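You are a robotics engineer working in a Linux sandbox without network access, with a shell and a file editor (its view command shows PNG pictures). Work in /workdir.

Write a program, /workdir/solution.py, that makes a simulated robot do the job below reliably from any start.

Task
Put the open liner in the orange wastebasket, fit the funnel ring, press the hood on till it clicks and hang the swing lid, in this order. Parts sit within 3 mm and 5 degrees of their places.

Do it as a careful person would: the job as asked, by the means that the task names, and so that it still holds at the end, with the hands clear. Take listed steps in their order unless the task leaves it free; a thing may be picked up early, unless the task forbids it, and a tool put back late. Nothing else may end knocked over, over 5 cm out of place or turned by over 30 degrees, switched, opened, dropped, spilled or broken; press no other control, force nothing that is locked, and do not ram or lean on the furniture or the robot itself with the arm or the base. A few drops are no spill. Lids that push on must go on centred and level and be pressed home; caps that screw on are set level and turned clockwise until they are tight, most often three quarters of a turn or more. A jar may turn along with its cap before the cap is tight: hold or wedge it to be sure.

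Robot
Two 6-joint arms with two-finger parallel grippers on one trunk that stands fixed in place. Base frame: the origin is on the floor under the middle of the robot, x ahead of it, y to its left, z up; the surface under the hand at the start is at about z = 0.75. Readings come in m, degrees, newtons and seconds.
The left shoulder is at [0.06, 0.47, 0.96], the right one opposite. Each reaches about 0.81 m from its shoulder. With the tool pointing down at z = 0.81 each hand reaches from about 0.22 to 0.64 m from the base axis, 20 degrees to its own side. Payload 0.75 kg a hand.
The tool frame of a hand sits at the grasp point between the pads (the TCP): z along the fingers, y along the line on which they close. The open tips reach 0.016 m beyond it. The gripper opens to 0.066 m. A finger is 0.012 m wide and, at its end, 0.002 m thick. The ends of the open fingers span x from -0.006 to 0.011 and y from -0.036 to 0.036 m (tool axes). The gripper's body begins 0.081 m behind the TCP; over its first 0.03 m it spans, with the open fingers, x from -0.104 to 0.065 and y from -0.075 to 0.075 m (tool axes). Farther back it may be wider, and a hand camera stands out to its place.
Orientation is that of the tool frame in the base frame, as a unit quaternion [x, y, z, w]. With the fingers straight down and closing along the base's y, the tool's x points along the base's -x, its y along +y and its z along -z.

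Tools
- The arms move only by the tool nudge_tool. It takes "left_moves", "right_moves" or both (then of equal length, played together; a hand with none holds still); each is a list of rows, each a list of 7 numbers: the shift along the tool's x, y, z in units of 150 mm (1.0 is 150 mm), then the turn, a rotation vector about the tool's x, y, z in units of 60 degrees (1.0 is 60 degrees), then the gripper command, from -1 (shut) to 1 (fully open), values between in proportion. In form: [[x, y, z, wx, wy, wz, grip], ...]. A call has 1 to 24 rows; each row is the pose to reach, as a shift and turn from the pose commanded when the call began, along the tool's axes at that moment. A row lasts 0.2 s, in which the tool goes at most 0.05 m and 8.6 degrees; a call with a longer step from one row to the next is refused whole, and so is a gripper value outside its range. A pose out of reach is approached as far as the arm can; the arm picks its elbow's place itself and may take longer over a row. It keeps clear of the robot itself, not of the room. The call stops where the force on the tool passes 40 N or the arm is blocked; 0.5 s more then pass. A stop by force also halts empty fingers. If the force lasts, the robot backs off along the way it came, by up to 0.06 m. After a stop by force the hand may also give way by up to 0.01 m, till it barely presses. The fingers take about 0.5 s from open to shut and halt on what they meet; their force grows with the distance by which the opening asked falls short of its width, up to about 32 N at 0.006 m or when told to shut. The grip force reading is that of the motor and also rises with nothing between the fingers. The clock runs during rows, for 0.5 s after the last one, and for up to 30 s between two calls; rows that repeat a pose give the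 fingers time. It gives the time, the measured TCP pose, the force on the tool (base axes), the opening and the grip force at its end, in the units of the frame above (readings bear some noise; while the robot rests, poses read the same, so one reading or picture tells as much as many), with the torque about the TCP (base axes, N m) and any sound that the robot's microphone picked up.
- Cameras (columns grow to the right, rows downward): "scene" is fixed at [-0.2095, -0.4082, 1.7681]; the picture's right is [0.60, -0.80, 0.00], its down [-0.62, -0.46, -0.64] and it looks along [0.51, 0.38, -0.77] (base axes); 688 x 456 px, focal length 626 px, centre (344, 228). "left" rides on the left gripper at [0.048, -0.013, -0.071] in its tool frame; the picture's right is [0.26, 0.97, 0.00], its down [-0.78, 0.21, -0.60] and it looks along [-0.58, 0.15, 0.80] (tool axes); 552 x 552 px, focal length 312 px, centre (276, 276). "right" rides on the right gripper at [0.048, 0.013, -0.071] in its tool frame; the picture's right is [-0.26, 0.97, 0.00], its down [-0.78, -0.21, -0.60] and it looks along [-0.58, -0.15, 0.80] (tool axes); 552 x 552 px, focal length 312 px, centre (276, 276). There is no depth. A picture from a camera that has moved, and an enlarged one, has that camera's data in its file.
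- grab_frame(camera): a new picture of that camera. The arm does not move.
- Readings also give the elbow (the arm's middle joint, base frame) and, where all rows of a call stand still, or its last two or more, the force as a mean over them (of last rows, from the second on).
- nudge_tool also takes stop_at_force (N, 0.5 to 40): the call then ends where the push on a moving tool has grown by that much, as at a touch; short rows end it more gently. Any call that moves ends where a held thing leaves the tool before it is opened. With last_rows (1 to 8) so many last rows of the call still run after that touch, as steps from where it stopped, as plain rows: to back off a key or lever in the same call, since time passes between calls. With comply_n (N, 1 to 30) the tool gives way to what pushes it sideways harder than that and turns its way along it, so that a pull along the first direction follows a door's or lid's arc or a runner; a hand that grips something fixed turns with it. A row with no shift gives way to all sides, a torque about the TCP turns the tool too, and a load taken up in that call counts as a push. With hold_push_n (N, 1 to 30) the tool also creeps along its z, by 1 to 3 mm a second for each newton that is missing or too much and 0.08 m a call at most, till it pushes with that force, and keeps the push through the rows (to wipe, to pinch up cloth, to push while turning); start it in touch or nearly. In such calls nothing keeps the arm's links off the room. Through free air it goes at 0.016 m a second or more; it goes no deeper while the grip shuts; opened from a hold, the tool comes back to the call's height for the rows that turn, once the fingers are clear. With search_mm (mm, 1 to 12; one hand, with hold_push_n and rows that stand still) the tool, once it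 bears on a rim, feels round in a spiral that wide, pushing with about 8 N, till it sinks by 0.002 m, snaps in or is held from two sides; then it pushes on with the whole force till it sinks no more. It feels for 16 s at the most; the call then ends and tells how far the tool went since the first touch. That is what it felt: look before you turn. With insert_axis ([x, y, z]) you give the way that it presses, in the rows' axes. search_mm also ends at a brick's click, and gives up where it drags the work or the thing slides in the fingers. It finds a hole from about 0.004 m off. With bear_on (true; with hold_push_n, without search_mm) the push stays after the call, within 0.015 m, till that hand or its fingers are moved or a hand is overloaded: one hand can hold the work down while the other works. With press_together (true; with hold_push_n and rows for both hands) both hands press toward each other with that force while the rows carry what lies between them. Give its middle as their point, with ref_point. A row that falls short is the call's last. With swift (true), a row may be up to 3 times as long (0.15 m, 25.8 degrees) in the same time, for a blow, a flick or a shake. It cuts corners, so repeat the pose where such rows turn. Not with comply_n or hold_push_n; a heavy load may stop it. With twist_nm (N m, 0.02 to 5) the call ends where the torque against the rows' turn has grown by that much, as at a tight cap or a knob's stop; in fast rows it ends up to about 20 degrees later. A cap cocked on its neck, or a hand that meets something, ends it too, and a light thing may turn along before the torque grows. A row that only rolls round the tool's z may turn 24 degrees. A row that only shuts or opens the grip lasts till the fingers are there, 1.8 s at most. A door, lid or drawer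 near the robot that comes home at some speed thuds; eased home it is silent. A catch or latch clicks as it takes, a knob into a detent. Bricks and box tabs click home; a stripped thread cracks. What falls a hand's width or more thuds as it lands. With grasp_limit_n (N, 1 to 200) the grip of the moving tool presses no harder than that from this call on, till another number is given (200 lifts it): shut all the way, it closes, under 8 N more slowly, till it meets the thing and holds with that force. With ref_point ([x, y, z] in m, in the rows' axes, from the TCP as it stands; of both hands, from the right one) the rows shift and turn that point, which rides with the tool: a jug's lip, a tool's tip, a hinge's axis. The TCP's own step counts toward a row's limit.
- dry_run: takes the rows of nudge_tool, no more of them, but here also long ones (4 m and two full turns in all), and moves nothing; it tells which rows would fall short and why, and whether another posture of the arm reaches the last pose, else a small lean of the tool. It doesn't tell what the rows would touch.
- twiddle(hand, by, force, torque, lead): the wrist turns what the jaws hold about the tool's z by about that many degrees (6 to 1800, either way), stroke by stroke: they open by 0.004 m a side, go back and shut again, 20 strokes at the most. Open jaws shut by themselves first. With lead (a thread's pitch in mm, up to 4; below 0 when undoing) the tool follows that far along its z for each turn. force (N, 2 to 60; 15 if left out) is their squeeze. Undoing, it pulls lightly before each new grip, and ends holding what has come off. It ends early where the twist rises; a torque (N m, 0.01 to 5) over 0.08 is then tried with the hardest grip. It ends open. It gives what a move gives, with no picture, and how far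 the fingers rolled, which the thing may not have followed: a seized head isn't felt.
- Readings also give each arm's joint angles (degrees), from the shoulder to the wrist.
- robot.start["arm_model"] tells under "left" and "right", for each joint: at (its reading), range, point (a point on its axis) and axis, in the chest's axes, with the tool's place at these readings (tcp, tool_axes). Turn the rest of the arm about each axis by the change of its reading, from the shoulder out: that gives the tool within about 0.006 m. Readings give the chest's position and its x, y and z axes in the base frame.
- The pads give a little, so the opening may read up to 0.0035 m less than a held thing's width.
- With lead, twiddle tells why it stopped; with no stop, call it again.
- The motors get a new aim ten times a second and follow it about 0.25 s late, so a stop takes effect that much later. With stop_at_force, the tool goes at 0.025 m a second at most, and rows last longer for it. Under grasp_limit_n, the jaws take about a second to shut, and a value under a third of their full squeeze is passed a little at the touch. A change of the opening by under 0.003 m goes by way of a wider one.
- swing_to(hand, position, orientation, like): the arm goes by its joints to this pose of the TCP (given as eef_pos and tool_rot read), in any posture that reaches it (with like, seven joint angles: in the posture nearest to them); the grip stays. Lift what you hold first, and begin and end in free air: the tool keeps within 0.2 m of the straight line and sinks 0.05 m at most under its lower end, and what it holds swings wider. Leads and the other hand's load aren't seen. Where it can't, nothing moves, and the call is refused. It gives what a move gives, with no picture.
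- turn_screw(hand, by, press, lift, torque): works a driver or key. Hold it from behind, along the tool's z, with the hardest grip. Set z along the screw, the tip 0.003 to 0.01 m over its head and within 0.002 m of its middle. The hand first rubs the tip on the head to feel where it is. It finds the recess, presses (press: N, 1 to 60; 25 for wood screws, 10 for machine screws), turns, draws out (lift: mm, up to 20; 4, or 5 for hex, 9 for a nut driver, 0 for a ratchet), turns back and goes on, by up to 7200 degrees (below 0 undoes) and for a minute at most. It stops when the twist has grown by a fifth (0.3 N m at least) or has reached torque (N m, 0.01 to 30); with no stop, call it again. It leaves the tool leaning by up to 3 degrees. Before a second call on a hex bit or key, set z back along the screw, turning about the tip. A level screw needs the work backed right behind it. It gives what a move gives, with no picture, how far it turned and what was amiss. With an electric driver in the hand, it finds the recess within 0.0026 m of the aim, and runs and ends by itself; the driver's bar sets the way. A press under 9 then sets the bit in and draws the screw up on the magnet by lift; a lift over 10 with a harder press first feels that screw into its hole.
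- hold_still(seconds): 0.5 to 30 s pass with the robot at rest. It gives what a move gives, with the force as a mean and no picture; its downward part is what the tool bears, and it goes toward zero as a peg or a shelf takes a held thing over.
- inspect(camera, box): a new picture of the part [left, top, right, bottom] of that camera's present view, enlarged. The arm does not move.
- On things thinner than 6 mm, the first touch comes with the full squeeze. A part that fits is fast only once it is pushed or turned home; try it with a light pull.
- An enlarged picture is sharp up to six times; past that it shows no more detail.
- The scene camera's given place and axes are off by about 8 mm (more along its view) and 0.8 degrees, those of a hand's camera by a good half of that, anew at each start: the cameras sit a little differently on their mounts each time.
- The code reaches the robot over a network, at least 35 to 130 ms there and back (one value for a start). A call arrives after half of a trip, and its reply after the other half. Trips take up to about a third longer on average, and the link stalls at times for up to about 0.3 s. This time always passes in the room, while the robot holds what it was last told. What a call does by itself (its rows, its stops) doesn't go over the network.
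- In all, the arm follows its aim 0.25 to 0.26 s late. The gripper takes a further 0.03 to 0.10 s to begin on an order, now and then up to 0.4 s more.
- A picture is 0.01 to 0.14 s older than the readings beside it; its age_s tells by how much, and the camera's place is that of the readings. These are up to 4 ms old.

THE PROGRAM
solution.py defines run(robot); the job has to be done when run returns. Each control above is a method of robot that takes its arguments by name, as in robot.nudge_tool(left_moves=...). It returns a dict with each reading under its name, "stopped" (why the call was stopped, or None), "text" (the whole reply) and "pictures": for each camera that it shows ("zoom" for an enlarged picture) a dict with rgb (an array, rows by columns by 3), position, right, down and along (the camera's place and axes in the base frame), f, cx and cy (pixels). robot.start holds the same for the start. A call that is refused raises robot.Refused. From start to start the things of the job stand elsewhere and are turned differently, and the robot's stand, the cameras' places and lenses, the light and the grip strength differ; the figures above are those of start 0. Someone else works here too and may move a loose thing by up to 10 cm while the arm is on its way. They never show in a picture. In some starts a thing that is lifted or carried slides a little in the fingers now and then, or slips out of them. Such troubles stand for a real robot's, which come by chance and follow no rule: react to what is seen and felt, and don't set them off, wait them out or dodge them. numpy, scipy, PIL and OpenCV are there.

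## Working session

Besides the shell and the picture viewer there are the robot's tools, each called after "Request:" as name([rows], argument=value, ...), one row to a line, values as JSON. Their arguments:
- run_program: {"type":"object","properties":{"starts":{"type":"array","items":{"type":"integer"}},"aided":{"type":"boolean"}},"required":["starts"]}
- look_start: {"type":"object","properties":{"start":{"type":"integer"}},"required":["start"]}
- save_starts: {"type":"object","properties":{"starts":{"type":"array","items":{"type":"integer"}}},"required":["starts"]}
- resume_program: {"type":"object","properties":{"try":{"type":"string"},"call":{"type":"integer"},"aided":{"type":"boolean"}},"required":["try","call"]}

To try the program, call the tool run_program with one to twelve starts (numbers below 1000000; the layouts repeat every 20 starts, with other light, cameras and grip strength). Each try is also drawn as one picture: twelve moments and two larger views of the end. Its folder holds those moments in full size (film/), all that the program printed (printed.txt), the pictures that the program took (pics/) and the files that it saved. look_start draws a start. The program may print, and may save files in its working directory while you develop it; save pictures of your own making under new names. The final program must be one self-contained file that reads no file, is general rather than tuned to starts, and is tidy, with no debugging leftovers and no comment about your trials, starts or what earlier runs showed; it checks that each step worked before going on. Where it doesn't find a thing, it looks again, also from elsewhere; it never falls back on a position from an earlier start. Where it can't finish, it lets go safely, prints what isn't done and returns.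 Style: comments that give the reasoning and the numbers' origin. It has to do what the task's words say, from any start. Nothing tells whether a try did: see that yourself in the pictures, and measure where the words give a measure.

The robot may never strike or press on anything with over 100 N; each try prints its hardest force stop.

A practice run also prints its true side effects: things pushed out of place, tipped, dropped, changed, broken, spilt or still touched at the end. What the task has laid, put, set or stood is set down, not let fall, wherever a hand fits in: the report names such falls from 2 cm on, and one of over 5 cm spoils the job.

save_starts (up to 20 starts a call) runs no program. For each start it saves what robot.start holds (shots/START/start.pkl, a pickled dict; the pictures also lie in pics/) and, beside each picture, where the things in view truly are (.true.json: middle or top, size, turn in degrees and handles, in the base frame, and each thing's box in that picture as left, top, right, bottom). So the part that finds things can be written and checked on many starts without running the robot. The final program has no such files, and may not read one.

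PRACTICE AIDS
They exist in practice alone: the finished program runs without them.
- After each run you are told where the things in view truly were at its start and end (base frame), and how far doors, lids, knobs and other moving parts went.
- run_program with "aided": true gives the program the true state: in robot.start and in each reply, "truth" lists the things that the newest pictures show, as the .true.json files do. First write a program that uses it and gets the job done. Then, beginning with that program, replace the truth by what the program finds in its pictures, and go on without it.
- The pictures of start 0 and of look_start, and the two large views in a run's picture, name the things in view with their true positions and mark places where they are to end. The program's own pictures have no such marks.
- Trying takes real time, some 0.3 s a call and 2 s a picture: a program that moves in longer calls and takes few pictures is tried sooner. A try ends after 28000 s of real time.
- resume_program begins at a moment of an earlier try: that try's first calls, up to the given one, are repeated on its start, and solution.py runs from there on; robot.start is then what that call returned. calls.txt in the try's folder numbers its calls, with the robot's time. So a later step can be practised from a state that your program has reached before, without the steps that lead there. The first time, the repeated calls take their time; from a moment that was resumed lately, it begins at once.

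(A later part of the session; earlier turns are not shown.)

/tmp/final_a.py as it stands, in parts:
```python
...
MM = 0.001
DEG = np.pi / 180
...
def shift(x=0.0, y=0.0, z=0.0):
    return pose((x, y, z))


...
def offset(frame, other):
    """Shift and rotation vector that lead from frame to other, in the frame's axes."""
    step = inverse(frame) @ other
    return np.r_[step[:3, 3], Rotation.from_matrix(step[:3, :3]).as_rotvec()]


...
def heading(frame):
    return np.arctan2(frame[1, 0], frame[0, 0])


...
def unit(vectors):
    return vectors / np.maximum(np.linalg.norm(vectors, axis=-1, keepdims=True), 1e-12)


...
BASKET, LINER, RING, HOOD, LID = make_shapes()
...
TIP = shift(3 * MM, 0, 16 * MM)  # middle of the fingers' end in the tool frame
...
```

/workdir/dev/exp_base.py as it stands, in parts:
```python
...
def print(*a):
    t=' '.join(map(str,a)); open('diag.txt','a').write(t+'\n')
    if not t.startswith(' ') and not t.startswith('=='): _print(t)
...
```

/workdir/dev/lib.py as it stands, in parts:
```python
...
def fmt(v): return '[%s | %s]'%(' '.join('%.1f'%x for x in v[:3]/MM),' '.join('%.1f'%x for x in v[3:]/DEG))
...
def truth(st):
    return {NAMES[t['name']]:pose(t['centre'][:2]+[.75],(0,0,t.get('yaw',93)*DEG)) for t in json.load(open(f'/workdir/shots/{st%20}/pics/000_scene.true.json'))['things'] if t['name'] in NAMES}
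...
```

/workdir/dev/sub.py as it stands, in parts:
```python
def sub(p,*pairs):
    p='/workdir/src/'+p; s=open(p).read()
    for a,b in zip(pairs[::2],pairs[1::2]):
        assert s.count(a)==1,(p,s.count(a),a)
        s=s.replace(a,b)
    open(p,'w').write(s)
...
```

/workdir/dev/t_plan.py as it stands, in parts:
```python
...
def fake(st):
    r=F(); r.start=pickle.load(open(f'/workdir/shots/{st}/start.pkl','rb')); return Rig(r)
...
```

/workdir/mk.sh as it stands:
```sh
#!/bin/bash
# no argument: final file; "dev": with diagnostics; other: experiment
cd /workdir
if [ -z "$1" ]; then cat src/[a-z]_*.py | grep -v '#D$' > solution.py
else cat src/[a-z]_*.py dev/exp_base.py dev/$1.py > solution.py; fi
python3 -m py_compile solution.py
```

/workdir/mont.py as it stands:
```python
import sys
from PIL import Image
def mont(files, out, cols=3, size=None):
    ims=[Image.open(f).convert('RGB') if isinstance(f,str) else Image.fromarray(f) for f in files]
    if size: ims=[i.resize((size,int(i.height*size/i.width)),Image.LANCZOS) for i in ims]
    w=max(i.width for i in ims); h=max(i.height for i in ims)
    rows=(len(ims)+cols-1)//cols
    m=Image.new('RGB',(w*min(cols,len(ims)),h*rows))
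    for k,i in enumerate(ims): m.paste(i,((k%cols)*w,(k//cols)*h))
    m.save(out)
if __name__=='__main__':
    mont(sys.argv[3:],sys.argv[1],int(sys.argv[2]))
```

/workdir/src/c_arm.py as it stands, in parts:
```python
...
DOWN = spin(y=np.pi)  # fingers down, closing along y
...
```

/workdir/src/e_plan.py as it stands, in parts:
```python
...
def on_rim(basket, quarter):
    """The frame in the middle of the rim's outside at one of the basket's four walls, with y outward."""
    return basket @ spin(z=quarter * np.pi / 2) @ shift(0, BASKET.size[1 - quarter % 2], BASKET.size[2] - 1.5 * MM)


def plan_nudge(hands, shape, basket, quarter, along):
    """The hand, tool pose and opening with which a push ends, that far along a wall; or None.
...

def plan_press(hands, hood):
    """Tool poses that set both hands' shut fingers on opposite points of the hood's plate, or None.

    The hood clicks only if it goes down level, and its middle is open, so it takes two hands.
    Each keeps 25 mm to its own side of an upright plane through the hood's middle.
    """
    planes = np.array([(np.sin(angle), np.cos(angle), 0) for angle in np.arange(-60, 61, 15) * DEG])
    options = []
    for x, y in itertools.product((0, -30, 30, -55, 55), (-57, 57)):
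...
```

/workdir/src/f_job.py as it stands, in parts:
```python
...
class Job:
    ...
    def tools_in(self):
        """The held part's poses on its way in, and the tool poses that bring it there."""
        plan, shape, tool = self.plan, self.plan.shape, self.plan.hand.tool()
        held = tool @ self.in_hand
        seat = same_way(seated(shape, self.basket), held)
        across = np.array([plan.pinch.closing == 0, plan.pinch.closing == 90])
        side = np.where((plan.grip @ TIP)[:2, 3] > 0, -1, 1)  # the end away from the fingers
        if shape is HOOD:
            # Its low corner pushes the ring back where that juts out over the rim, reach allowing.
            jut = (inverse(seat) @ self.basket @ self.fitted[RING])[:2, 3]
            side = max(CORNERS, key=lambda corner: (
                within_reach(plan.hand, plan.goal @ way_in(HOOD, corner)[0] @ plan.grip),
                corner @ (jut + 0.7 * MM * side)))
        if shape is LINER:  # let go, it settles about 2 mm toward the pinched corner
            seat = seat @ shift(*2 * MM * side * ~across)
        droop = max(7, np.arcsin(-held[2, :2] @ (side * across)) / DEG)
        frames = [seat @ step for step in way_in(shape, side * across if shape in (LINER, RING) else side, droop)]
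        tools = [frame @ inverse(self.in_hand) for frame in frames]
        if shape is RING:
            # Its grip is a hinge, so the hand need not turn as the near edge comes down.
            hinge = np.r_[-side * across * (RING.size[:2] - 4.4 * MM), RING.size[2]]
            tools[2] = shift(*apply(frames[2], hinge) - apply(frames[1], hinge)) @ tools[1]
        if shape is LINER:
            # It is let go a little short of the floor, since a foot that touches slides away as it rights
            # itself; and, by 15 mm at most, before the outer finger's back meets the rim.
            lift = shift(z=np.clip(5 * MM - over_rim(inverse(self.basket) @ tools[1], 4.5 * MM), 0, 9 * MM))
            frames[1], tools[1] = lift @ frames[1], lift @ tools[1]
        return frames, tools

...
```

```bash
cd /workdir/dev && cat t_place.py && python3 t_place.py 30 2>&1 | tail -70; cat s.sh; cat lib.py | head -60
```

```text
from lib import *
import re
for f in sorted(glob.glob('/workdir/runs/0[3-9][0-9]*/states.pkl')):
    run=f.split('/')[3]
    if run<sys.argv[1]: continue
    S=[(k,l) for k,l,b in states(run) if l=='release']; log=logof(run)
    for k,l in S:
        try: job,_=state(run,k,l)
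        except Exception as e: print(run,'x',e); break
        p=job.plan
        if p.shape is not LINER: break
        if job.loose is None: continue
        across=np.array([p.pinch.closing==0,p.pinch.closing==90]); side=np.where((p.grip@TIP)[:2,3]>0,1,-1)
        held=p.hand.tool()@job.in_hand; seat=same_way(seated(LINER,job.basket),held)
        def rel(i):
            T={t['name']:t for t in log[i][2]['truth']}; d=seat[:3,:3].T@(np.array(T['open liner']['centre'])-T['orange wastebasket']['centre'])/MM
            return np.array([d[:2]@(side*across),d[:2]@(side*~across),d[2]+13])
        k2=[c for c,l,b in states(run) if l=='inspect' and c>k][0]
        for j in range(k2+1,k2+12):
            try: r=rel(j); break
            except KeyError: pass
        m=offset(seat,held); W=spin(z=(p.pinch.closing-90)*DEG)[:3,0]; lean=np.arcsin(p.grip[:3,2]@np.r_[side*~across,0])/DEG
        ih=offset(inverse(p.grip),job.in_hand)
        print(run,p.hand.name[0],'closing',p.pinch.closing,'gap %.0f'%((LINER.size[:2]-np.abs((p.grip@TIP)[:2,3]))@~across/MM),'lean %.0f'%lean,'droop %.0f'%(np.linalg.norm(ih[3:5])/DEG),'held',rel(k).round(1),'after',r.round(1))
        break
#!/bin/bash
# s.sh RUN... : summary
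for r in "$@"; do echo "#### $r"; grep -v 'seen \|relocate\|  post\|landed\|  @\|confirm\|  fit \|tint\|width' /workdir/runs/$r/diag.txt | awk '/in hand/{skip=1;next} /TRUE/{if(skip){skip=0;next}} /  miss/{n++;next} /  push/{skip=1;p=$0;next} {if(n){printf "(%d looks)",n;n=0}; if(p){print p;p=""}; print}' | sed 's/ basket \[0\.[0-9]*, .*//; s/  */ /g' | cut -c1-150; done
import glob,sys,pickle,json
sys.path.insert(0,'/workdir')
exec(compile(''.join(open(f).read() for f in sorted(glob.glob('/workdir/src/[a-z]_*.py'))),'core','exec'))
from mont import mont
def fmt(v): return '[%s | %s]'%(' '.join('%.1f'%x for x in v[:3]/MM),' '.join('%.1f'%x for x in v[3:]/DEG))
NAMES={'funnel ring':RING,'swing lid':LID,'basket hood':HOOD,'orange wastebasket':BASKET,'open liner':LINER}
def truth(st):
    return {NAMES[t['name']]:pose(t['centre'][:2]+[.75],(0,0,t.get('yaw',93)*DEG)) for t in json.load(open(f'/workdir/shots/{st%20}/pics/000_scene.true.json'))['things'] if t['name'] in NAMES}
def toolT(s,h): return pose(s[h+'_eef_pos'],Rotation.from_quat(s[h+'_tool_rot']).as_rotvec())
def draw(pic,parts,z=1,gamma=.75,screens=False):
    im=np.uint8(255*(pic.rgb/255)**gamma)
    if screens:
        for s in pic.screens:
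            cv2.drawContours(im,cv2.findContours(pic.paint(s),cv2.RETR_LIST,cv2.CHAIN_APPROX_NONE)[0],-1,(255,0,255),1)
    if z!=1: im=cv2.resize(im,None,fx=z,fy=z,interpolation=cv2.INTER_CUBIC if z>1 else cv2.INTER_AREA)
    for b in parts:
        P,n,f,w,c=pic.edges(b,parts,3)
        U=pic.pixels(apply(inverse(pic.camera.pose)@b.pose,P))
        for u,ww,m in zip(U,w,dot(U-f,n)):
            u=np.round((u+.5)*z-.5).astype(int); im[u[1]:u[1]+1+(z>1),u[0]:u[0]+1+(z>1)]=(0,255,0) if ww>0 and abs(m)<1.3 else (0,160,255)
    return im
np.set_printoptions(suppress=True,linewidth=200)
def show(name,T): print(name,(T[:3,3]/MM).round(1),(Rotation.from_matrix(T[:3,:3]).as_euler('xyz')/DEG).round(1))
class Replay:
    """Shots of a logged run; .at(k) makes the rig see shot k."""
    def __init__(s,run):
        s.log=pickle.load(open(glob.glob(f'/workdir/runs/{run}*/log.pkl')[0],'rb')); s.start=s.log[0][2]; s.shots=[]; rd=s.start
        for i,(n,kw,r) in enumerate(s.log):
            if n in('grab_frame','inspect'): s.shots.append((i,kw['camera'],r,rd))
            elif 'left_eef_pos' in r: rd=r
        s.rig=Rig(s)
    def at(s,k,zoom=False):
        i,c,s.r,s.rig.reading=s.shots[k]
        if c=='scene': return None,None
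        h=s.rig.hands[HANDS.index(c)]
        return h,s.rig.picture(h,around=apply(h.tool(),(0,0,.2)) if 'zoom' in s.r['pictures'] else None)
    def grab_frame(s,**k): return s.r
    inspect=grab_frame
SH={s.name:s for s in (BASKET,LINER,RING,HOOD,LID)}
def meas(run):
    return pickle.load(open(glob.glob(f'/workdir/runs/{run}/meas.pkl')[0],'rb'))
def scene(m,final=True):
    """pictures and bodies of a kept measurement"""
    pics=[Picture(d,Body(c1 if final else c0,dd),sc,d.get("cast",colour_cast(d))) for k,(d,c0,sc,c1,dd) in enumerate(m["pics"])]
    stack=BASKET
    for n,f in m['fitted'].items(): stack=stack.joined(SH[n],f)
    return pics,(Body(m['frame'],ROUGHLY,SH[m['shape']]),Body(m['basket'] if final else m['prior'],m['doubt'],stack))
import io
class _U(pickle.Unpickler):
    def persistent_load(s,n): return None if n=='ROBOT' else globals()[n]
    def find_class(s,m,n): return globals()[n] if n in globals() and not m.startswith('numpy') else super().find_class(m,n)
def states(run): return pickle.load(open(f'/workdir/runs/{run}/states.pkl','rb'))[1]
def state(run,c,label=None): return _U(io.BytesIO([b for k,l,b in states(run) if k==c and label in (None,l)][-1])).load()
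def logof(run): return pickle.load(open(f'/workdir/runs/{run}/log.pkl','rb'))
```

```bash
cd /workdir && ls runs | tail -30; ls runs/043*; 
```

```text
039_start167
039_start174
040_start159
040_start160
040_start161
040_start162
040_start183
040_start203
041_start164
041_start165
041_start166
041_start168
041_start169
041_start170
041_start171
041_start172
041_start173
041_start175
041_start177
041_start223
042_start302
042_start305
042_start312
042_start313
042_start316
042_start319
043_start306
043_start314
043_start323
043_start333
runs/043_start306:
calls.txt
diag.txt
film
film.png
log.pkl
meas.pkl
pics
printed.txt
solution.py
states.pkl

runs/043_start314:
calls.txt
diag.txt
film
film.png
log.pkl
meas.pkl
pics
printed.txt
solution.py
states.pkl

runs/043_start323:
calls.txt
diag.txt
film
film.png
log.pkl
meas.pkl
pics
printed.txt
solution.py
states.pkl

runs/043_start333:
calls.txt
diag.txt
film
film.png
log.pkl
meas.pkl
pics
printed.txt
solution.py
states.pkl
```

```bash
cd /workdir/dev && python3 t_place.py 036 2>&1 | tail -70; ./s.sh 043_start306 | head -70
```

```text
038_start143 r closing 90 gap 18 lean -16 droop 6 held [-3.  -2.1 12. ] after [ 6.5  2.8 -0. ]
038_start144 r closing 90 gap 26 lean -32 droop 18 held [-3.  -2.1  9. ] after [-2. -1.  0.]
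038_start147 l closing 90 gap 26 lean -32 droop 11 held [-0.  1. 12.] after [5.9 3.2 0. ]
038_start149 l closing 90 gap 12 lean 0 droop 6 held [-1.2  0.7  6. ] after [ 3.1 -0.3 -0. ]
038_start152 l closing 0 gap 22 lean -24 droop 14 held [-0.8 -1.2  9. ] after [1.8 1.4 0. ]
038_start154 l closing 0 gap 22 lean -24 droop 11 held [-3.8 -1.7 17. ] after [1.  0.2 0. ]
039_start155 r closing 0 gap 20 lean -16 droop 26 held [-0.3 -7.3 13. ] after [ 6.3 -4.6 -0. ]
039_start156 l closing 90 gap 14 lean 0 droop 6 held [-2.5 -1.9  7. ] after [ 0.5 -2.8 -0. ]
039_start158 l closing 90 gap 32 lean -40 droop 15 held [-2.9 -0.8 13. ] after [ 1.2 -0.7  0. ]
039_start167 l closing 90 gap 28 lean -32 droop 11 held [-1. -1. 11.] after [1.9 2.1 0. ]
039_start174 l closing 0 gap 24 lean -24 droop 12 held [-2.2  0.6 16. ] after [ 2.7  1.6 -0. ]
040_start159 l closing 90 gap 20 lean -16 droop 11 held [-1.2 -0.7  7. ] after [1.5 1.7 0. ]
040_start160 l closing 90 gap 14 lean 0 droop 6 held [-2.  1.  5.] after [1. 2. 0.]
040_start161 l closing 0 gap 14 lean -0 droop 3 held [ 1.4 -3.3  7. ] after [ 3.3 -2.3  0. ]
040_start162 l closing 90 gap 24 lean -24 droop 10 held [-2.  1.  8.] after [2. 3. 0.]
040_start183 l closing 90 gap 38 lean -48 droop 20 held [-4.5  0.4 17. ] after [3.4 2.4 0. ]
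040_start203 l closing 90 gap 38 lean -48 droop 19 held [-3.7 -1.5 18. ] after [ 5.8 -1.   0. ]
041_start164 l closing 0 gap 28 lean -32 droop 13 held [-2.   1.1 17. ] after [ 1.1  2.  -0. ]
041_start165 l closing 90 gap 32 lean -40 droop 17 held [-2.1  0.8 11. ] after [ 3.   4.1 -0. ]
041_start166 l closing 90 gap 32 lean -40 droop 19 held [-2.5 -2.  17. ] after [ 2.8  1.  -0. ]
041_start168 l closing 90 gap 17 lean -8 droop 9 held [-0.9  0.4  8. ] after [ 3.2 -0.2 -0. ]
041_start169 l closing 90 gap 14 lean 0 droop 6 held [ 0. -0.  7.] after [3.9 0.9 0. ]
041_start170 l closing 0 gap 14 lean 0 droop 7 held [-1.9 -1.2 11. ] after [ 0.8 -0.5 -0. ]
041_start171 l closing 90 gap 14 lean 0 droop 6 held [-1.7 -1.4  8. ] after [ 1.2 -0.7 -0. ]
041_start172 l closing 0 gap 24 lean -24 droop 12 held [-2.2  0.6  9. ] after [-2.8  3.5  0. ]
041_start173 r closing 90 gap 20 lean -16 droop 12 held [-3.7 -3.3  6. ] after [-2.6 -2.5 -0. ]
041_start175 r closing 0 gap 20 lean -16 droop 26 held [-2.2 -3.6 12. ] after [ 7.3  8.  -0. ]
041_start177 l closing 0 gap 20 lean -16 droop 7 held [-2.6  1.2 10. ] after [-2.5 -1.9 -0. ]
041_start223 l closing 90 gap 38 lean -48 droop 21 held [-4.1 -0.5 20. ] after [3.7 1.5 0. ]
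043_start306 l closing 90 gap 32 lean -40 droop 15 held [-0.9 -0.3 14. ] after [ 6.2  3.4 -0. ]
043_start314 l closing 0 gap 24 lean -24 droop 14 held [-2.5  2.6 14. ] after [-1.7  3.7 -0. ]
043_start323 r closing 0 gap 38 lean -48 droop 29 held [-4.5 -5.  18. ] after [-0.2 -2.2  0. ]
043_start333 r closing 90 gap 20 lean -16 droop 8 held [-4.9 -4.1  6. ] after [-2.4 -1.5 -0. ]
#### 043_start306
== liner ['l 28,46/0 l40 t 18 c18'] 75.3
(2 looks) above right [3.4 6.8 0.0 | 0.0 -0.0 -1.0]
 above left [2.8 7.0 -0.0 | 0.1 -0.0 -0.8]
 sits [3.1 6.9 -0.0 | 0.1 -0.0 -0.9]
 TRUE liner [ 3.4 6.2 -13. ] yaw tilt 0 0.886
== nudge right 1 3.5 [1.0 2.4 -41.8 | 6.8 32.0 2.0] 208.4
 gauge 0.0361 0.1
 TRUE liner [ 0.7 5.1 -13. ] yaw tilt 0 0.887
 above left [0.4 5.1 -0.0 | 0.1 0.0 -2.5]
 above right [1.1 5.0 0.0 | 0.0 -0.0 -2.6]
 sits [0.7 5.1 -0.0 | 0.1 0.0 -2.5]
 TRUE liner [ 0.7 5.1 -13. ] yaw tilt 0 0.886
== nudge right 1 2.1 [1.0 2.4 -41.8 | 6.8 32.0 2.0] 292.3
 gauge 0.0359 0.0
 TRUE liner [ 0.8 6. -13. ] yaw tilt 0 0.886
 above right [1.5 5.7 0.0 | 0.1 -0.0 -2.0]
 above left [0.6 5.8 -0.0 | 0.1 0.0 -2.0]
 sits [1.0 5.7 -0.0 | 0.1 0.0 -2.0]
 TRUE liner [ 0.5 5.1 -13. ] yaw tilt 0 0.886
The liner stays 6 mm off the middle.
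== funnel ring ['r 0,47/40 l 8 t 11 c5'] 375.0
(3 looks) went in [-0.5 1.1 2.5 | 0.1 0.1 0.1] highest 2.8 [-0.8, -0.9, -0.5]
 sits [3.0 0.6 2.8 | 0.1 0.0 -0.2]
 TRUE funnel ring [ 0. 0. 65.] yaw 0.0 tilt 0 0 
== nudge left 3 3.1 [-1.5 -33.0 -11.0 | -73.2 -0.0 164.4] 537.9
 TRUE funnel ring [-0.7 1.2 65. ] yaw -1.0 tilt 0 0 
 sits [2.6 2.0 2.9 | 0.2 -0.0 -0.9]
 TRUE funnel ring [ 0.3 1. 65. ] yaw -1.0 tilt 0 0 
== nudge left 0 2.7 [-15.9 -33.0 -11.0 | 0.0 48.0 0.0] 596.5
 TRUE funnel ring [ 0. 0. 65.] yaw 0.0 tilt 0 0 
 sits [3.1 0.5 3.0 | 0.2 -0.1 -0.4]
 TRUE funnel ring [ 0. 0. 65.] yaw 0.0 tilt 0 0 
== nudge right 3 3.3 [-3.3 -33.0 -11.0 | -73.2 -0.0 164.4] 656.7
 TRUE funnel ring [ 0. 0. 65.] yaw -1.0 tilt 0 0 
 sits [1.9 0.7 3.1 | 0.3 -0.0 -0.3]
 TRUE funnel ring [-1. 0.3 65. ] yaw -1.0 tilt 0 0 
== hood ['r 61,0/0 l 0 t 5 c0', 'r 61,0/0 l40 t 27 c7'] 713.0
Trouble: the hood is not where it was.
== hood ['r 61,0/0 l 0 t 5 c0', 'r 61,0/0 l40 t 28 c7'] 749.2
(2 looks) went in [4.1 2.4 -0.6 | -0.2 -0.1 -0.1] highest -0.2 [2.0, 1.4, -0.9]
 sits [2.3 0.8 3.4 | -0.3 0.1 0.2]
 TRUE hood [ 0. 0. 92.] yaw 0.0 tilt 0 0 
 press [55.0 -57.0 18.0 | 34.2 34.7 86.0] [-55.0 57.0 18.0 | -17.2 19.7 140.5]
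 push 0.75 [4.9, -2.4, 8.7] [-5.7, -3.8, 4.8] [ 2.2 -1.5 6.4] [0.9 0.7 3.2]
 !! 441 nudge_tool snap None
 push 1.0 [-9.0, 4.5, 7.5] [-7.1, -5.4, 4.4] [ 2.4 -1.1 5.8] [1. 1. 2.1]
== swing lid ['l 0,0/0 l48 t 12 c13'] 984.3
(2 looks) went in [0.2 0.6 0.9 | 0.1 -1.2 0.7] highest 2.3 [-1.1, 1.9, -1.1]
 sits [-0.6 0.5 1.6 | -0.4 0.3 -0.4]
 TRUE swing lid [ 0.6 -1.3 106. ] yaw 0.0 tilt 0 0 
Done.
cpu 113
```

```bash
cd /workdir/dev && cat t_plan.py | head -40; cat sub.py; cat exp_base.py; ls exp*.py | tail -5
```

```text
from lib import *
import time
class F: pass
def fake(st):
    r=F(); r.start=pickle.load(open(f'/workdir/shots/{st}/start.pkl','rb')); return Rig(r)
def desc(p):
    if p is None: return 'NONE'
    W=spin(z=(p.pinch.closing-90)*DEG)[:3,0]
    return '%s %d,%d/%d l%2.0f t%4.0f c%.0f'%(p.hand.name[0],*p.pinch.point[:2],p.pinch.slant,np.arcsin(abs(p.grip[:3,2]@W))/DEG,999 if p.turn is None else p.turn/DEG,p.cost)
if __name__=='__main__':
  for st in range(20):
    rig=fake(st); T=truth(st); out=[]; t=time.time()
    for k,sh in enumerate((LINER,RING,HOOD,LID)):
        obst=[(o,T[o]) for o in (BASKET,)+(LINER,RING,HOOD,LID)[k+1:]]
        out.append('%-28s'%desc(plan_transfer(rig.hands,sh,T[sh],T[BASKET]@shift(z=SEAT[sh]),obst)))
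    print('%2d'%st,*out,'%.1fs'%(time.time()-t))
def sub(p,*pairs):
    p='/workdir/src/'+p; s=open(p).read()
    for a,b in zip(pairs[::2],pairs[1::2]):
        assert s.count(a)==1,(p,s.count(a),a)
        s=s.replace(a,b)
    open(p,'w').write(s)
def method(p,name,new):
    """replaces a def (to the next def/section of the same or lower indent)"""
    import re
    p='/workdir/src/'+p; s=open(p).read()
    m=re.search(r'^( *)def %s\(.*?(?=\n\n(?:\n|\1(?:def |# ---))|\Z)'%name,s,re.S|re.M); assert m,name
    open(p,'w').write(s[:m.start()]+new.strip('\n')+s[m.end():]+('\n' if m.end()==len(s) else ''))

import pickle as _pk, time
_print=print
def print(*a):
    t=' '.join(map(str,a)); open('diag.txt','a').write(t+'\n')
    if not t.startswith(' ') and not t.startswith('=='): _print(t)
class Log:
    """Development wrapper: records every call."""
    def __init__(s, robot):
        s._r = robot; s.start = robot.start; s.Refused = robot.Refused; s.log = [('start', {}, robot.start)]
    def __getattr__(s, name):
        def call(**kw):
            r = getattr(s._r, name)(**kw); s.log.append((name, kw, r))
            if r.get('heard') or r.get('stopped'): print('  !!', len(s.log)-1, name, r.get('heard'), r.get('stopped'))
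            return r
        return call
    def save(s): _pk.dump(s.log, open('log.pkl', 'wb'))
def toolT(s,h): return pose(s[h+'_eef_pos'],Rotation.from_quat(s[h+'_tool_rot']).as_rotvec())
_run = run
def run(robot):
    np.set_printoptions(suppress=True, linewidth=200)
    robot = Log(robot)
    try: main(robot)
    finally: robot.save(); _pk.dump(KEPT, open('meas.pkl','wb')); print('cpu', round(time.process_time()))
def fmt(v): return '[%s | %s]'%(' '.join('%.1f'%x for x in v[:3]/MM),' '.join('%.1f'%x for x in v[3:]/DEG))
def show(name,T): print(name, (T[:3,3]/MM).round(1), (Rotation.from_matrix(T[:3,:3]).as_euler('xyz')/DEG).round(1))
TN={'liner':'open liner','funnel ring':'funnel ring','hood':'basket hood','swing lid':'swing lid'}
def tru(r,shape):
    T={t['name']:t for t in r.get('truth',[])}; t=T.get(TN[shape.name]); b=T.get('orange wastebasket')
    if t and b:
        d=spin(z=-b['yaw']*DEG)[:3,:3]@(np.array(t['centre'])-b['centre'])/MM
        print('   TRUE',shape.name,d.round(1),'yaw',(t['yaw']-b['yaw']+90)%180-90 if 'yaw' in t else '','tilt',t.get('tilt',''),b['tilt'],t.get('top_z',''),'basket',b['centre'],b['yaw'])
def desc(p):
    if p is None: return 'NONE'
    W=spin(z=(p.pinch.closing-90)*DEG)[:3,0]
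    return '%s %d,%d/%d l%2.0f t%4.0f c%.0f'%(p.hand.name[0],*p.pinch.point[:2],p.pinch.slant,np.arcsin(abs(p.grip[:3,2]@W))/DEG,999 if p.turn is None else p.turn/DEG,p.cost)
KEPT=[]
def keep(job,shape,pictures,cameras,starts,doubt,frame,basket):
    KEPT.append(dict(shape=shape.name,pics=[(dict(rgb=p.rgb,f=p.focal,cx=p.centre[0]+.5,cy=p.centre[1]+.5,cast=p.cast),c,p.screens,p.camera.pose,p.camera.doubt) for p,c in zip(pictures,cameras)],
        starts=starts,doubt=doubt,prior=job.basket,frame=frame,basket=basket,fitted={s.name:f for s,f in job.fitted.items()},truth=job.rig.reading.get('truth'),call=len(job.rig.robot.log),
        tool=job.rig.other(job.observer).tool(),held=job.plan is not None))
import io as _io
STATES=[]
class _P(_pk.Pickler):
    def persistent_id(s,o):
        if isinstance(o,Log): return 'ROBOT'
        if isinstance(o,type) and globals().get(o.__name__) is o: return o.__name__
        if isinstance(o,Shape):
            for n in ('BASKET','LINER','RING','HOOD','LID'):
                if globals()[n] is o: return n
def checkpoint(job,label,args):
    b=_io.BytesIO(); _P(b).dump((job,args)); r=job.rig.robot
    k=len(r.log)-1+r.__dict__.get("base",0); STATES.append((k,label,b.getvalue())); print("  @",k,label)
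def restore(robot,run,call,label=None):
    class U(_pk.Unpickler):
        def persistent_load(s,n): return robot if n=='ROBOT' else globals()[n]
    robot.start=_pk.load(open('/workdir/runs/%s/states.pkl'%run,'rb'))[0]; _START.append(robot.start)
    return U(_io.BytesIO([b for c,l,b in _pk.load(open('/workdir/runs/%s/states.pkl'%run,'rb'))[1] if c==call and label in (None,l)][-1])).load()
def _wrap(name):
    f=getattr(Job,name)
    def g(s,*a): checkpoint(s,name,a); return f(s,*a)
    setattr(Job,name,g)
for _n in ('complete','pick','insert','release','inspect','press','take_stock'): _wrap(_n)
_run2=run
def run(robot):
    try: _run2(robot)
    finally: _pk.dump((_START[0] if _START else robot.start,STATES),open('states.pkl','wb'))
_START=[]
def resume(robot,*cands):
    def gap(c): return abs(float(open('/workdir/runs/%s/calls.txt'%c[0]).read().split('\n')[c[1]-1].split()[1])-robot.start['time_s'])
    c=min(cands,key=gap); print('resumed',c,'%.2f'%gap(c)); now=robot.start
    job,args=restore(robot,*c); robot.base=c[1]
    if 'left_eef_pos' in now: job.rig.reading=now
    return job,args
exp6.py
exp7.py
exp8.py
exp9.py
exp_base.py
```

```bash
cd /workdir/dev && cat > t_reach.py <<'E'
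from t_plan import *
import time
for st in range(20):
    rig=fake(st); B=truth(st)[BASKET]; out=[]
    t=time.time()
    for q in range(4):
        c=plan_nudge(rig.hands,LINER,B,q,0)
        out.append('NONE              ' if c is None else c[0].name[0]+fmt(offset(on_rim(B,q),c[1]@TIP@DOWN)))
    print(st,(B[:2,3]/MM).round(),round(heading(B)/DEG),*['%-42s'%o for o in out],'%.1f'%(time.time()-t))
E
python3 t_reach.py
```

```text
0 [395.  20.] -90 l[0.0 2.4 -53.8 | -12.5 -10.9 178.7]       l[0.0 2.4 -41.8 | 0.0 -11.0 179.7]         l[0.0 2.4 -53.8 | 7.0 8.0 0.5]             r[0.0 2.4 -41.8 | 7.0 8.0 0.5]             0.7
1 [398.  26.] 124 r[0.0 2.4 -53.8 | 7.0 -0.0 0.0]            r[-0.0 2.4 -41.8 | 7.0 16.0 1.0]           l[0.0 2.4 -53.8 | 7.0 -0.0 -0.0]           l[0.0 2.4 -41.8 | -24.9 -10.8 177.0]       0.7
2 [445. -30.] -90 r[0.0 2.4 -47.8 | 7.0 16.0 1.0]            l[0.0 2.4 -41.8 | -37.1 -10.7 174.3]       r[0.0 2.4 -53.8 | -12.5 -10.9 178.7]       r[0.0 2.4 -41.8 | 7.0 8.0 0.5]             0.6
3 [484. -98.] 159 r[-0.0 2.4 -53.8 | 7.0 8.0 0.5]            r[0.0 2.4 -41.8 | 6.9 24.0 1.5]            r[0.0 2.4 -47.8 | -24.9 -10.8 177.0]       r[-0.0 2.4 -41.8 | -12.5 -10.9 178.7]      0.6
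4 [433. -65.] 178 r[0.0 2.4 -53.8 | 7.0 8.0 0.5]             r[-0.0 2.4 -41.8 | 7.0 16.0 1.0]           r[0.0 2.4 -53.8 | -12.5 -10.9 178.7]       r[0.0 2.4 -41.8 | 0.0 -11.0 179.7]         0.6
5 [463. -69.] 132 r[0.0 2.4 -53.8 | 7.0 8.0 0.5]             r[0.0 2.4 -41.8 | -24.9 10.8 -177.0]       r[0.0 1.3 -37.5 | 0.0 -32.8 177.0]         r[0.0 2.4 -41.8 | 7.0 -16.0 -1.0]          0.6
6 [572.  12.] 111 l[0.0 2.5 -50.0 | -0.0 24.0 -0.0]          r[-1.5 2.4 -35.8 | 6.7 39.9 2.4]           NONE                                       l[-0.0 2.5 -44.0 | -49.6 -0.0 173.0]       0.6
7 [389. -97.] -88 r[0.0 2.4 -53.8 | 0.0 -11.0 179.7]         r[0.0 2.4 -41.8 | -12.5 -10.9 178.7]       r[0.0 2.4 -53.8 | 7.0 -0.0 -0.0]           r[0.0 2.4 -41.8 | 7.0 8.0 0.5]             0.7
8 [416.  29.] -112 r[0.0 2.4 -47.8 | 7.0 16.0 1.0]            l[0.0 2.4 -41.8 | -24.9 -10.8 177.0]       l[-0.0 2.4 -53.8 | 0.0 -11.0 179.7]        l[0.0 2.4 -41.8 | 6.9 24.0 1.5]            0.6
9 [419.  24.] -14 l[0.0 2.4 -53.8 | -12.5 -10.9 178.7]       r[0.0 2.4 -41.8 | -24.9 -10.8 177.0]       r[-0.0 2.4 -53.8 | 7.0 8.0 0.5]            r[0.0 2.4 -41.8 | 6.9 24.0 1.5]            0.7
10 [377.  -3.] 149 r[0.0 2.4 -53.8 | 7.0 8.0 0.5]             r[0.0 2.4 -41.8 | -24.9 10.8 -177.0]       l[0.0 2.4 -53.8 | -12.5 -10.9 178.7]       l[0.0 2.4 -41.8 | 0.0 -11.0 179.7]         0.6
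11 [397.  46.] 104 l[-0.0 2.4 -53.8 | 7.0 8.0 0.5]            r[0.0 2.4 -41.8 | 7.0 16.0 1.0]            l[-0.0 2.4 -53.8 | -12.5 -10.9 178.7]      l[0.0 2.4 -41.8 | -12.5 -10.9 178.7]       0.8
12 [341. -90.] 11 r[0.0 2.4 -53.8 | -12.5 -10.9 178.7]       r[0.0 2.4 -41.8 | 7.0 -0.0 -0.0]           r[-0.0 2.4 -53.8 | 7.0 8.0 0.5]            r[0.0 2.4 -41.8 | 0.0 -11.0 179.7]         0.7
13 [404. -97.] -169 r[0.0 2.4 -53.8 | 7.0 8.0 0.5]             r[0.0 2.4 -41.8 | -12.5 10.9 -178.7]       r[0.0 2.4 -53.8 | -12.5 -10.9 178.7]       r[0.0 2.4 -41.8 | 7.0 -0.0 -0.0]           0.7
14 [451.   8.] 12 l[-0.0 2.4 -53.8 | -12.5 -10.9 178.7]      l[-0.0 2.4 -41.8 | 7.0 16.0 1.0]           r[-0.0 2.4 -53.8 | 7.0 8.0 0.5]            l[0.0 2.4 -41.8 | -37.1 -10.7 174.3]       0.7
15 [ 400. -100.] 166 r[-0.0 2.4 -53.8 | 7.0 8.0 0.5]            r[-0.0 2.4 -41.8 | 7.0 8.0 0.5]            r[0.0 2.4 -53.8 | -12.5 -10.9 178.7]       r[0.0 2.4 -41.8 | -12.5 -10.9 178.7]       0.6
16 [320.  33.] 56 l[0.0 2.4 -53.8 | -12.5 -10.9 178.7]       l[0.0 2.4 -41.8 | 7.0 16.0 1.0]            l[-0.0 2.4 -53.8 | 7.0 -0.0 0.0]           l[0.0 2.4 -41.8 | -24.9 -10.8 177.0]       0.7
17 [502.  48.] 20 l[0.0 2.4 -53.8 | -12.5 -10.9 178.7]       l[-0.0 2.4 -41.8 | 7.0 16.0 1.0]           r[0.0 2.5 -50.0 | -0.0 24.0 -0.0]          l[-0.0 2.4 -41.8 | -37.1 -10.7 174.3]      0.6
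18 [494. -45.] 165 r[0.0 2.4 -53.8 | 7.0 8.0 0.5]             r[0.0 2.4 -41.8 | 6.9 24.0 1.5]            l[0.0 2.5 -50.0 | -37.4 -0.0 176.1]        r[0.0 2.4 -41.8 | -24.9 -10.8 177.0]       0.6
19 [344. -57.] -104 r[-0.0 2.4 -53.8 | 7.0 8.0 0.5]            l[0.0 2.4 -41.8 | -24.9 -10.8 177.0]       r[-0.0 2.4 -53.8 | -12.5 -10.9 178.7]      r[0.0 2.4 -41.8 | 7.0 8.0 0.5]             0.7
```

```bash
cd /workdir && rm -rf src_old9 && cp -r src src_old9 && cd dev && cat > ed.py <<'E'
from sub import *
sub('f_job.py','''        if shape is LINER:  # let go, it settles about 2 mm toward the pinched corner
            seat = seat @ shift(*2 * MM * side * ~across)
''','''        if shape is LINER:
            # Let go, it settles about 2 mm toward the pinched corner. And it had better err toward
            # a wall that it cannot be pushed to afterwards.
            seat = shift(*2 * MM * unreached(self.rig.hands, self.basket)) @ seat @ shift(*2 * MM * side)
''')
sub('e_plan.py','''def plan_press(hands, hood):''','''def unreached(hands, basket):
    """The direction of the basket's walls to which no hand can push the liner; zero if there is none."""
    return unit(sum(on_rim(basket, quarter)[:3, 1] * (plan_nudge(hands, LINER, basket, quarter, 0) is None)
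                    for quarter in range(4)))


def plan_press(hands, hood):''')
E
python3 ed.py && cd .. && ./mk.sh dev
```

```text
(no output)
```

Request:
run_program(starts=[326,333,343,355], aided=true)

```text
start 326: the program ran to its end; ended at 966 s after 453 calls; force stops 0; side effects: none; picture: runs/044_start326/film.png
truly, at the start (base frame, m): open liner middle [0.47, 0.205, 0.808]; funnel ring middle [0.481, -0.193, 0.762], turned -83.0 degrees; swing lid middle [0.443, 0.426, 0.772], turned 96.0 degrees; basket hood middle [0.487, -0.398, 0.778], turned 76.0 degrees; orange wastebasket middle [0.572, 0.012, 0.825], turned 111.0 degrees; spare bin bag middle [0.712, 0.276, 0.757]
truly, at the end (base frame, m): open liner middle [0.568, 0.009, 0.812]; funnel ring middle [0.569, 0.01, 0.89], turned -69.0 degrees; swing lid middle [0.569, 0.011, 0.931], turned 111.0 degrees; basket hood middle [0.57, 0.01, 0.916], turned 111.0 degrees
truly, parts that move: spray bottle trigger turns from 0 (shut) to 20 (open) degrees: -0 at the start, -0 to -0 on the way, -0 at the end
Done.
cpu 96

start 333: the program ran to its end; ended at 882 s after 409 calls; force stops 0; side effects: none; picture: runs/044_start333/film.png
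truly, at the start (base frame, m): open liner middle [0.37, 0.055, 0.808]; desk bin top [0.404, -0.097, 0.754], turned -169.0 degrees; funnel ring middle [0.407, -0.354, 0.762], turned -143.0 degrees; swing lid middle [0.364, 0.17, 0.772], turned 2.0 degrees; basket hood middle [0.404, -0.568, 0.778], turned 159.0 degrees; orange wastebasket middle [0.404, -0.097, 0.825], turned -169.0 degrees; spare bin bag middle [0.612, 0.126, 0.757]; paper cup middle [0.67, -0.03, 0.806], turned -90.0 degrees
truly, at the end (base frame, m): open liner middle [0.402, -0.098, 0.812]; funnel ring middle [0.404, -0.098, 0.89], turned -168.0 degrees; swing lid middle [0.406, -0.097, 0.931], turned 12.0 degrees; basket hood middle [0.404, -0.098, 0.916], turned -168.0 degrees; basket leaflet middle [0.467, 0.442, 0.857], turned -91.0 degrees
truly, parts that move: spray bottle trigger turns from 0 (shut) to 20 (open) degrees: -0 at the start, -0 to -0 on the way, -0 at the end
Done.
cpu 102

start 343: the program ran to its end; ended at 1043 s after 481 calls; force stops 0; side effects: none; picture: runs/044_start343/film.png
truly, at the start (base frame, m): open liner middle [0.47, 0.055, 0.808]; funnel ring middle [0.545, -0.323, 0.762], turned -2.0 degrees; swing lid middle [0.426, 0.306, 0.772], turned 95.0 degrees; basket hood middle [0.504, -0.537, 0.778], turned -53.0 degrees; orange wastebasket middle [0.484, -0.098, 0.825], turned 159.0 degrees
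truly, at the end (base frame, m): open liner middle [0.483, -0.096, 0.812]; funnel ring middle [0.483, -0.095, 0.89], turned -20.0 degrees; swing lid middle [0.484, -0.096, 0.931], turned -20.0 degrees; basket hood middle [0.483, -0.095, 0.916], turned -20.0 degrees
Done.
cpu 129

start 355: the program ran to its end; ended at 1018 s after 494 calls; force stops 0; side effects: none; picture: runs/044_start355/film.png
truly, at the start (base frame, m): open liner middle [0.37, 0.105, 0.808]; desk bin top [0.4, -0.1, 0.754], turned 166.0 degrees; funnel ring middle [0.416, -0.29, 0.762], turned 178.0 degrees; swing lid middle [0.325, 0.309, 0.772], turned -96.0 degrees; basket hood middle [0.461, -0.521, 0.778], turned 55.0 degrees; orange wastebasket middle [0.4, -0.1, 0.825], turned 166.0 degrees
truly, at the end (base frame, m): open liner middle [0.401, -0.099, 0.813]; funnel ring middle [0.4, -0.101, 0.89], turned 168.0 degrees; swing lid middle [0.402, -0.102, 0.931], turned 168.0 degrees; basket hood middle [0.4, -0.101, 0.916], turned -12.0 degrees; basket leaflet middle [0.492, 0.47, 0.857], turned -90.0 degrees
Done.
cpu 121
```

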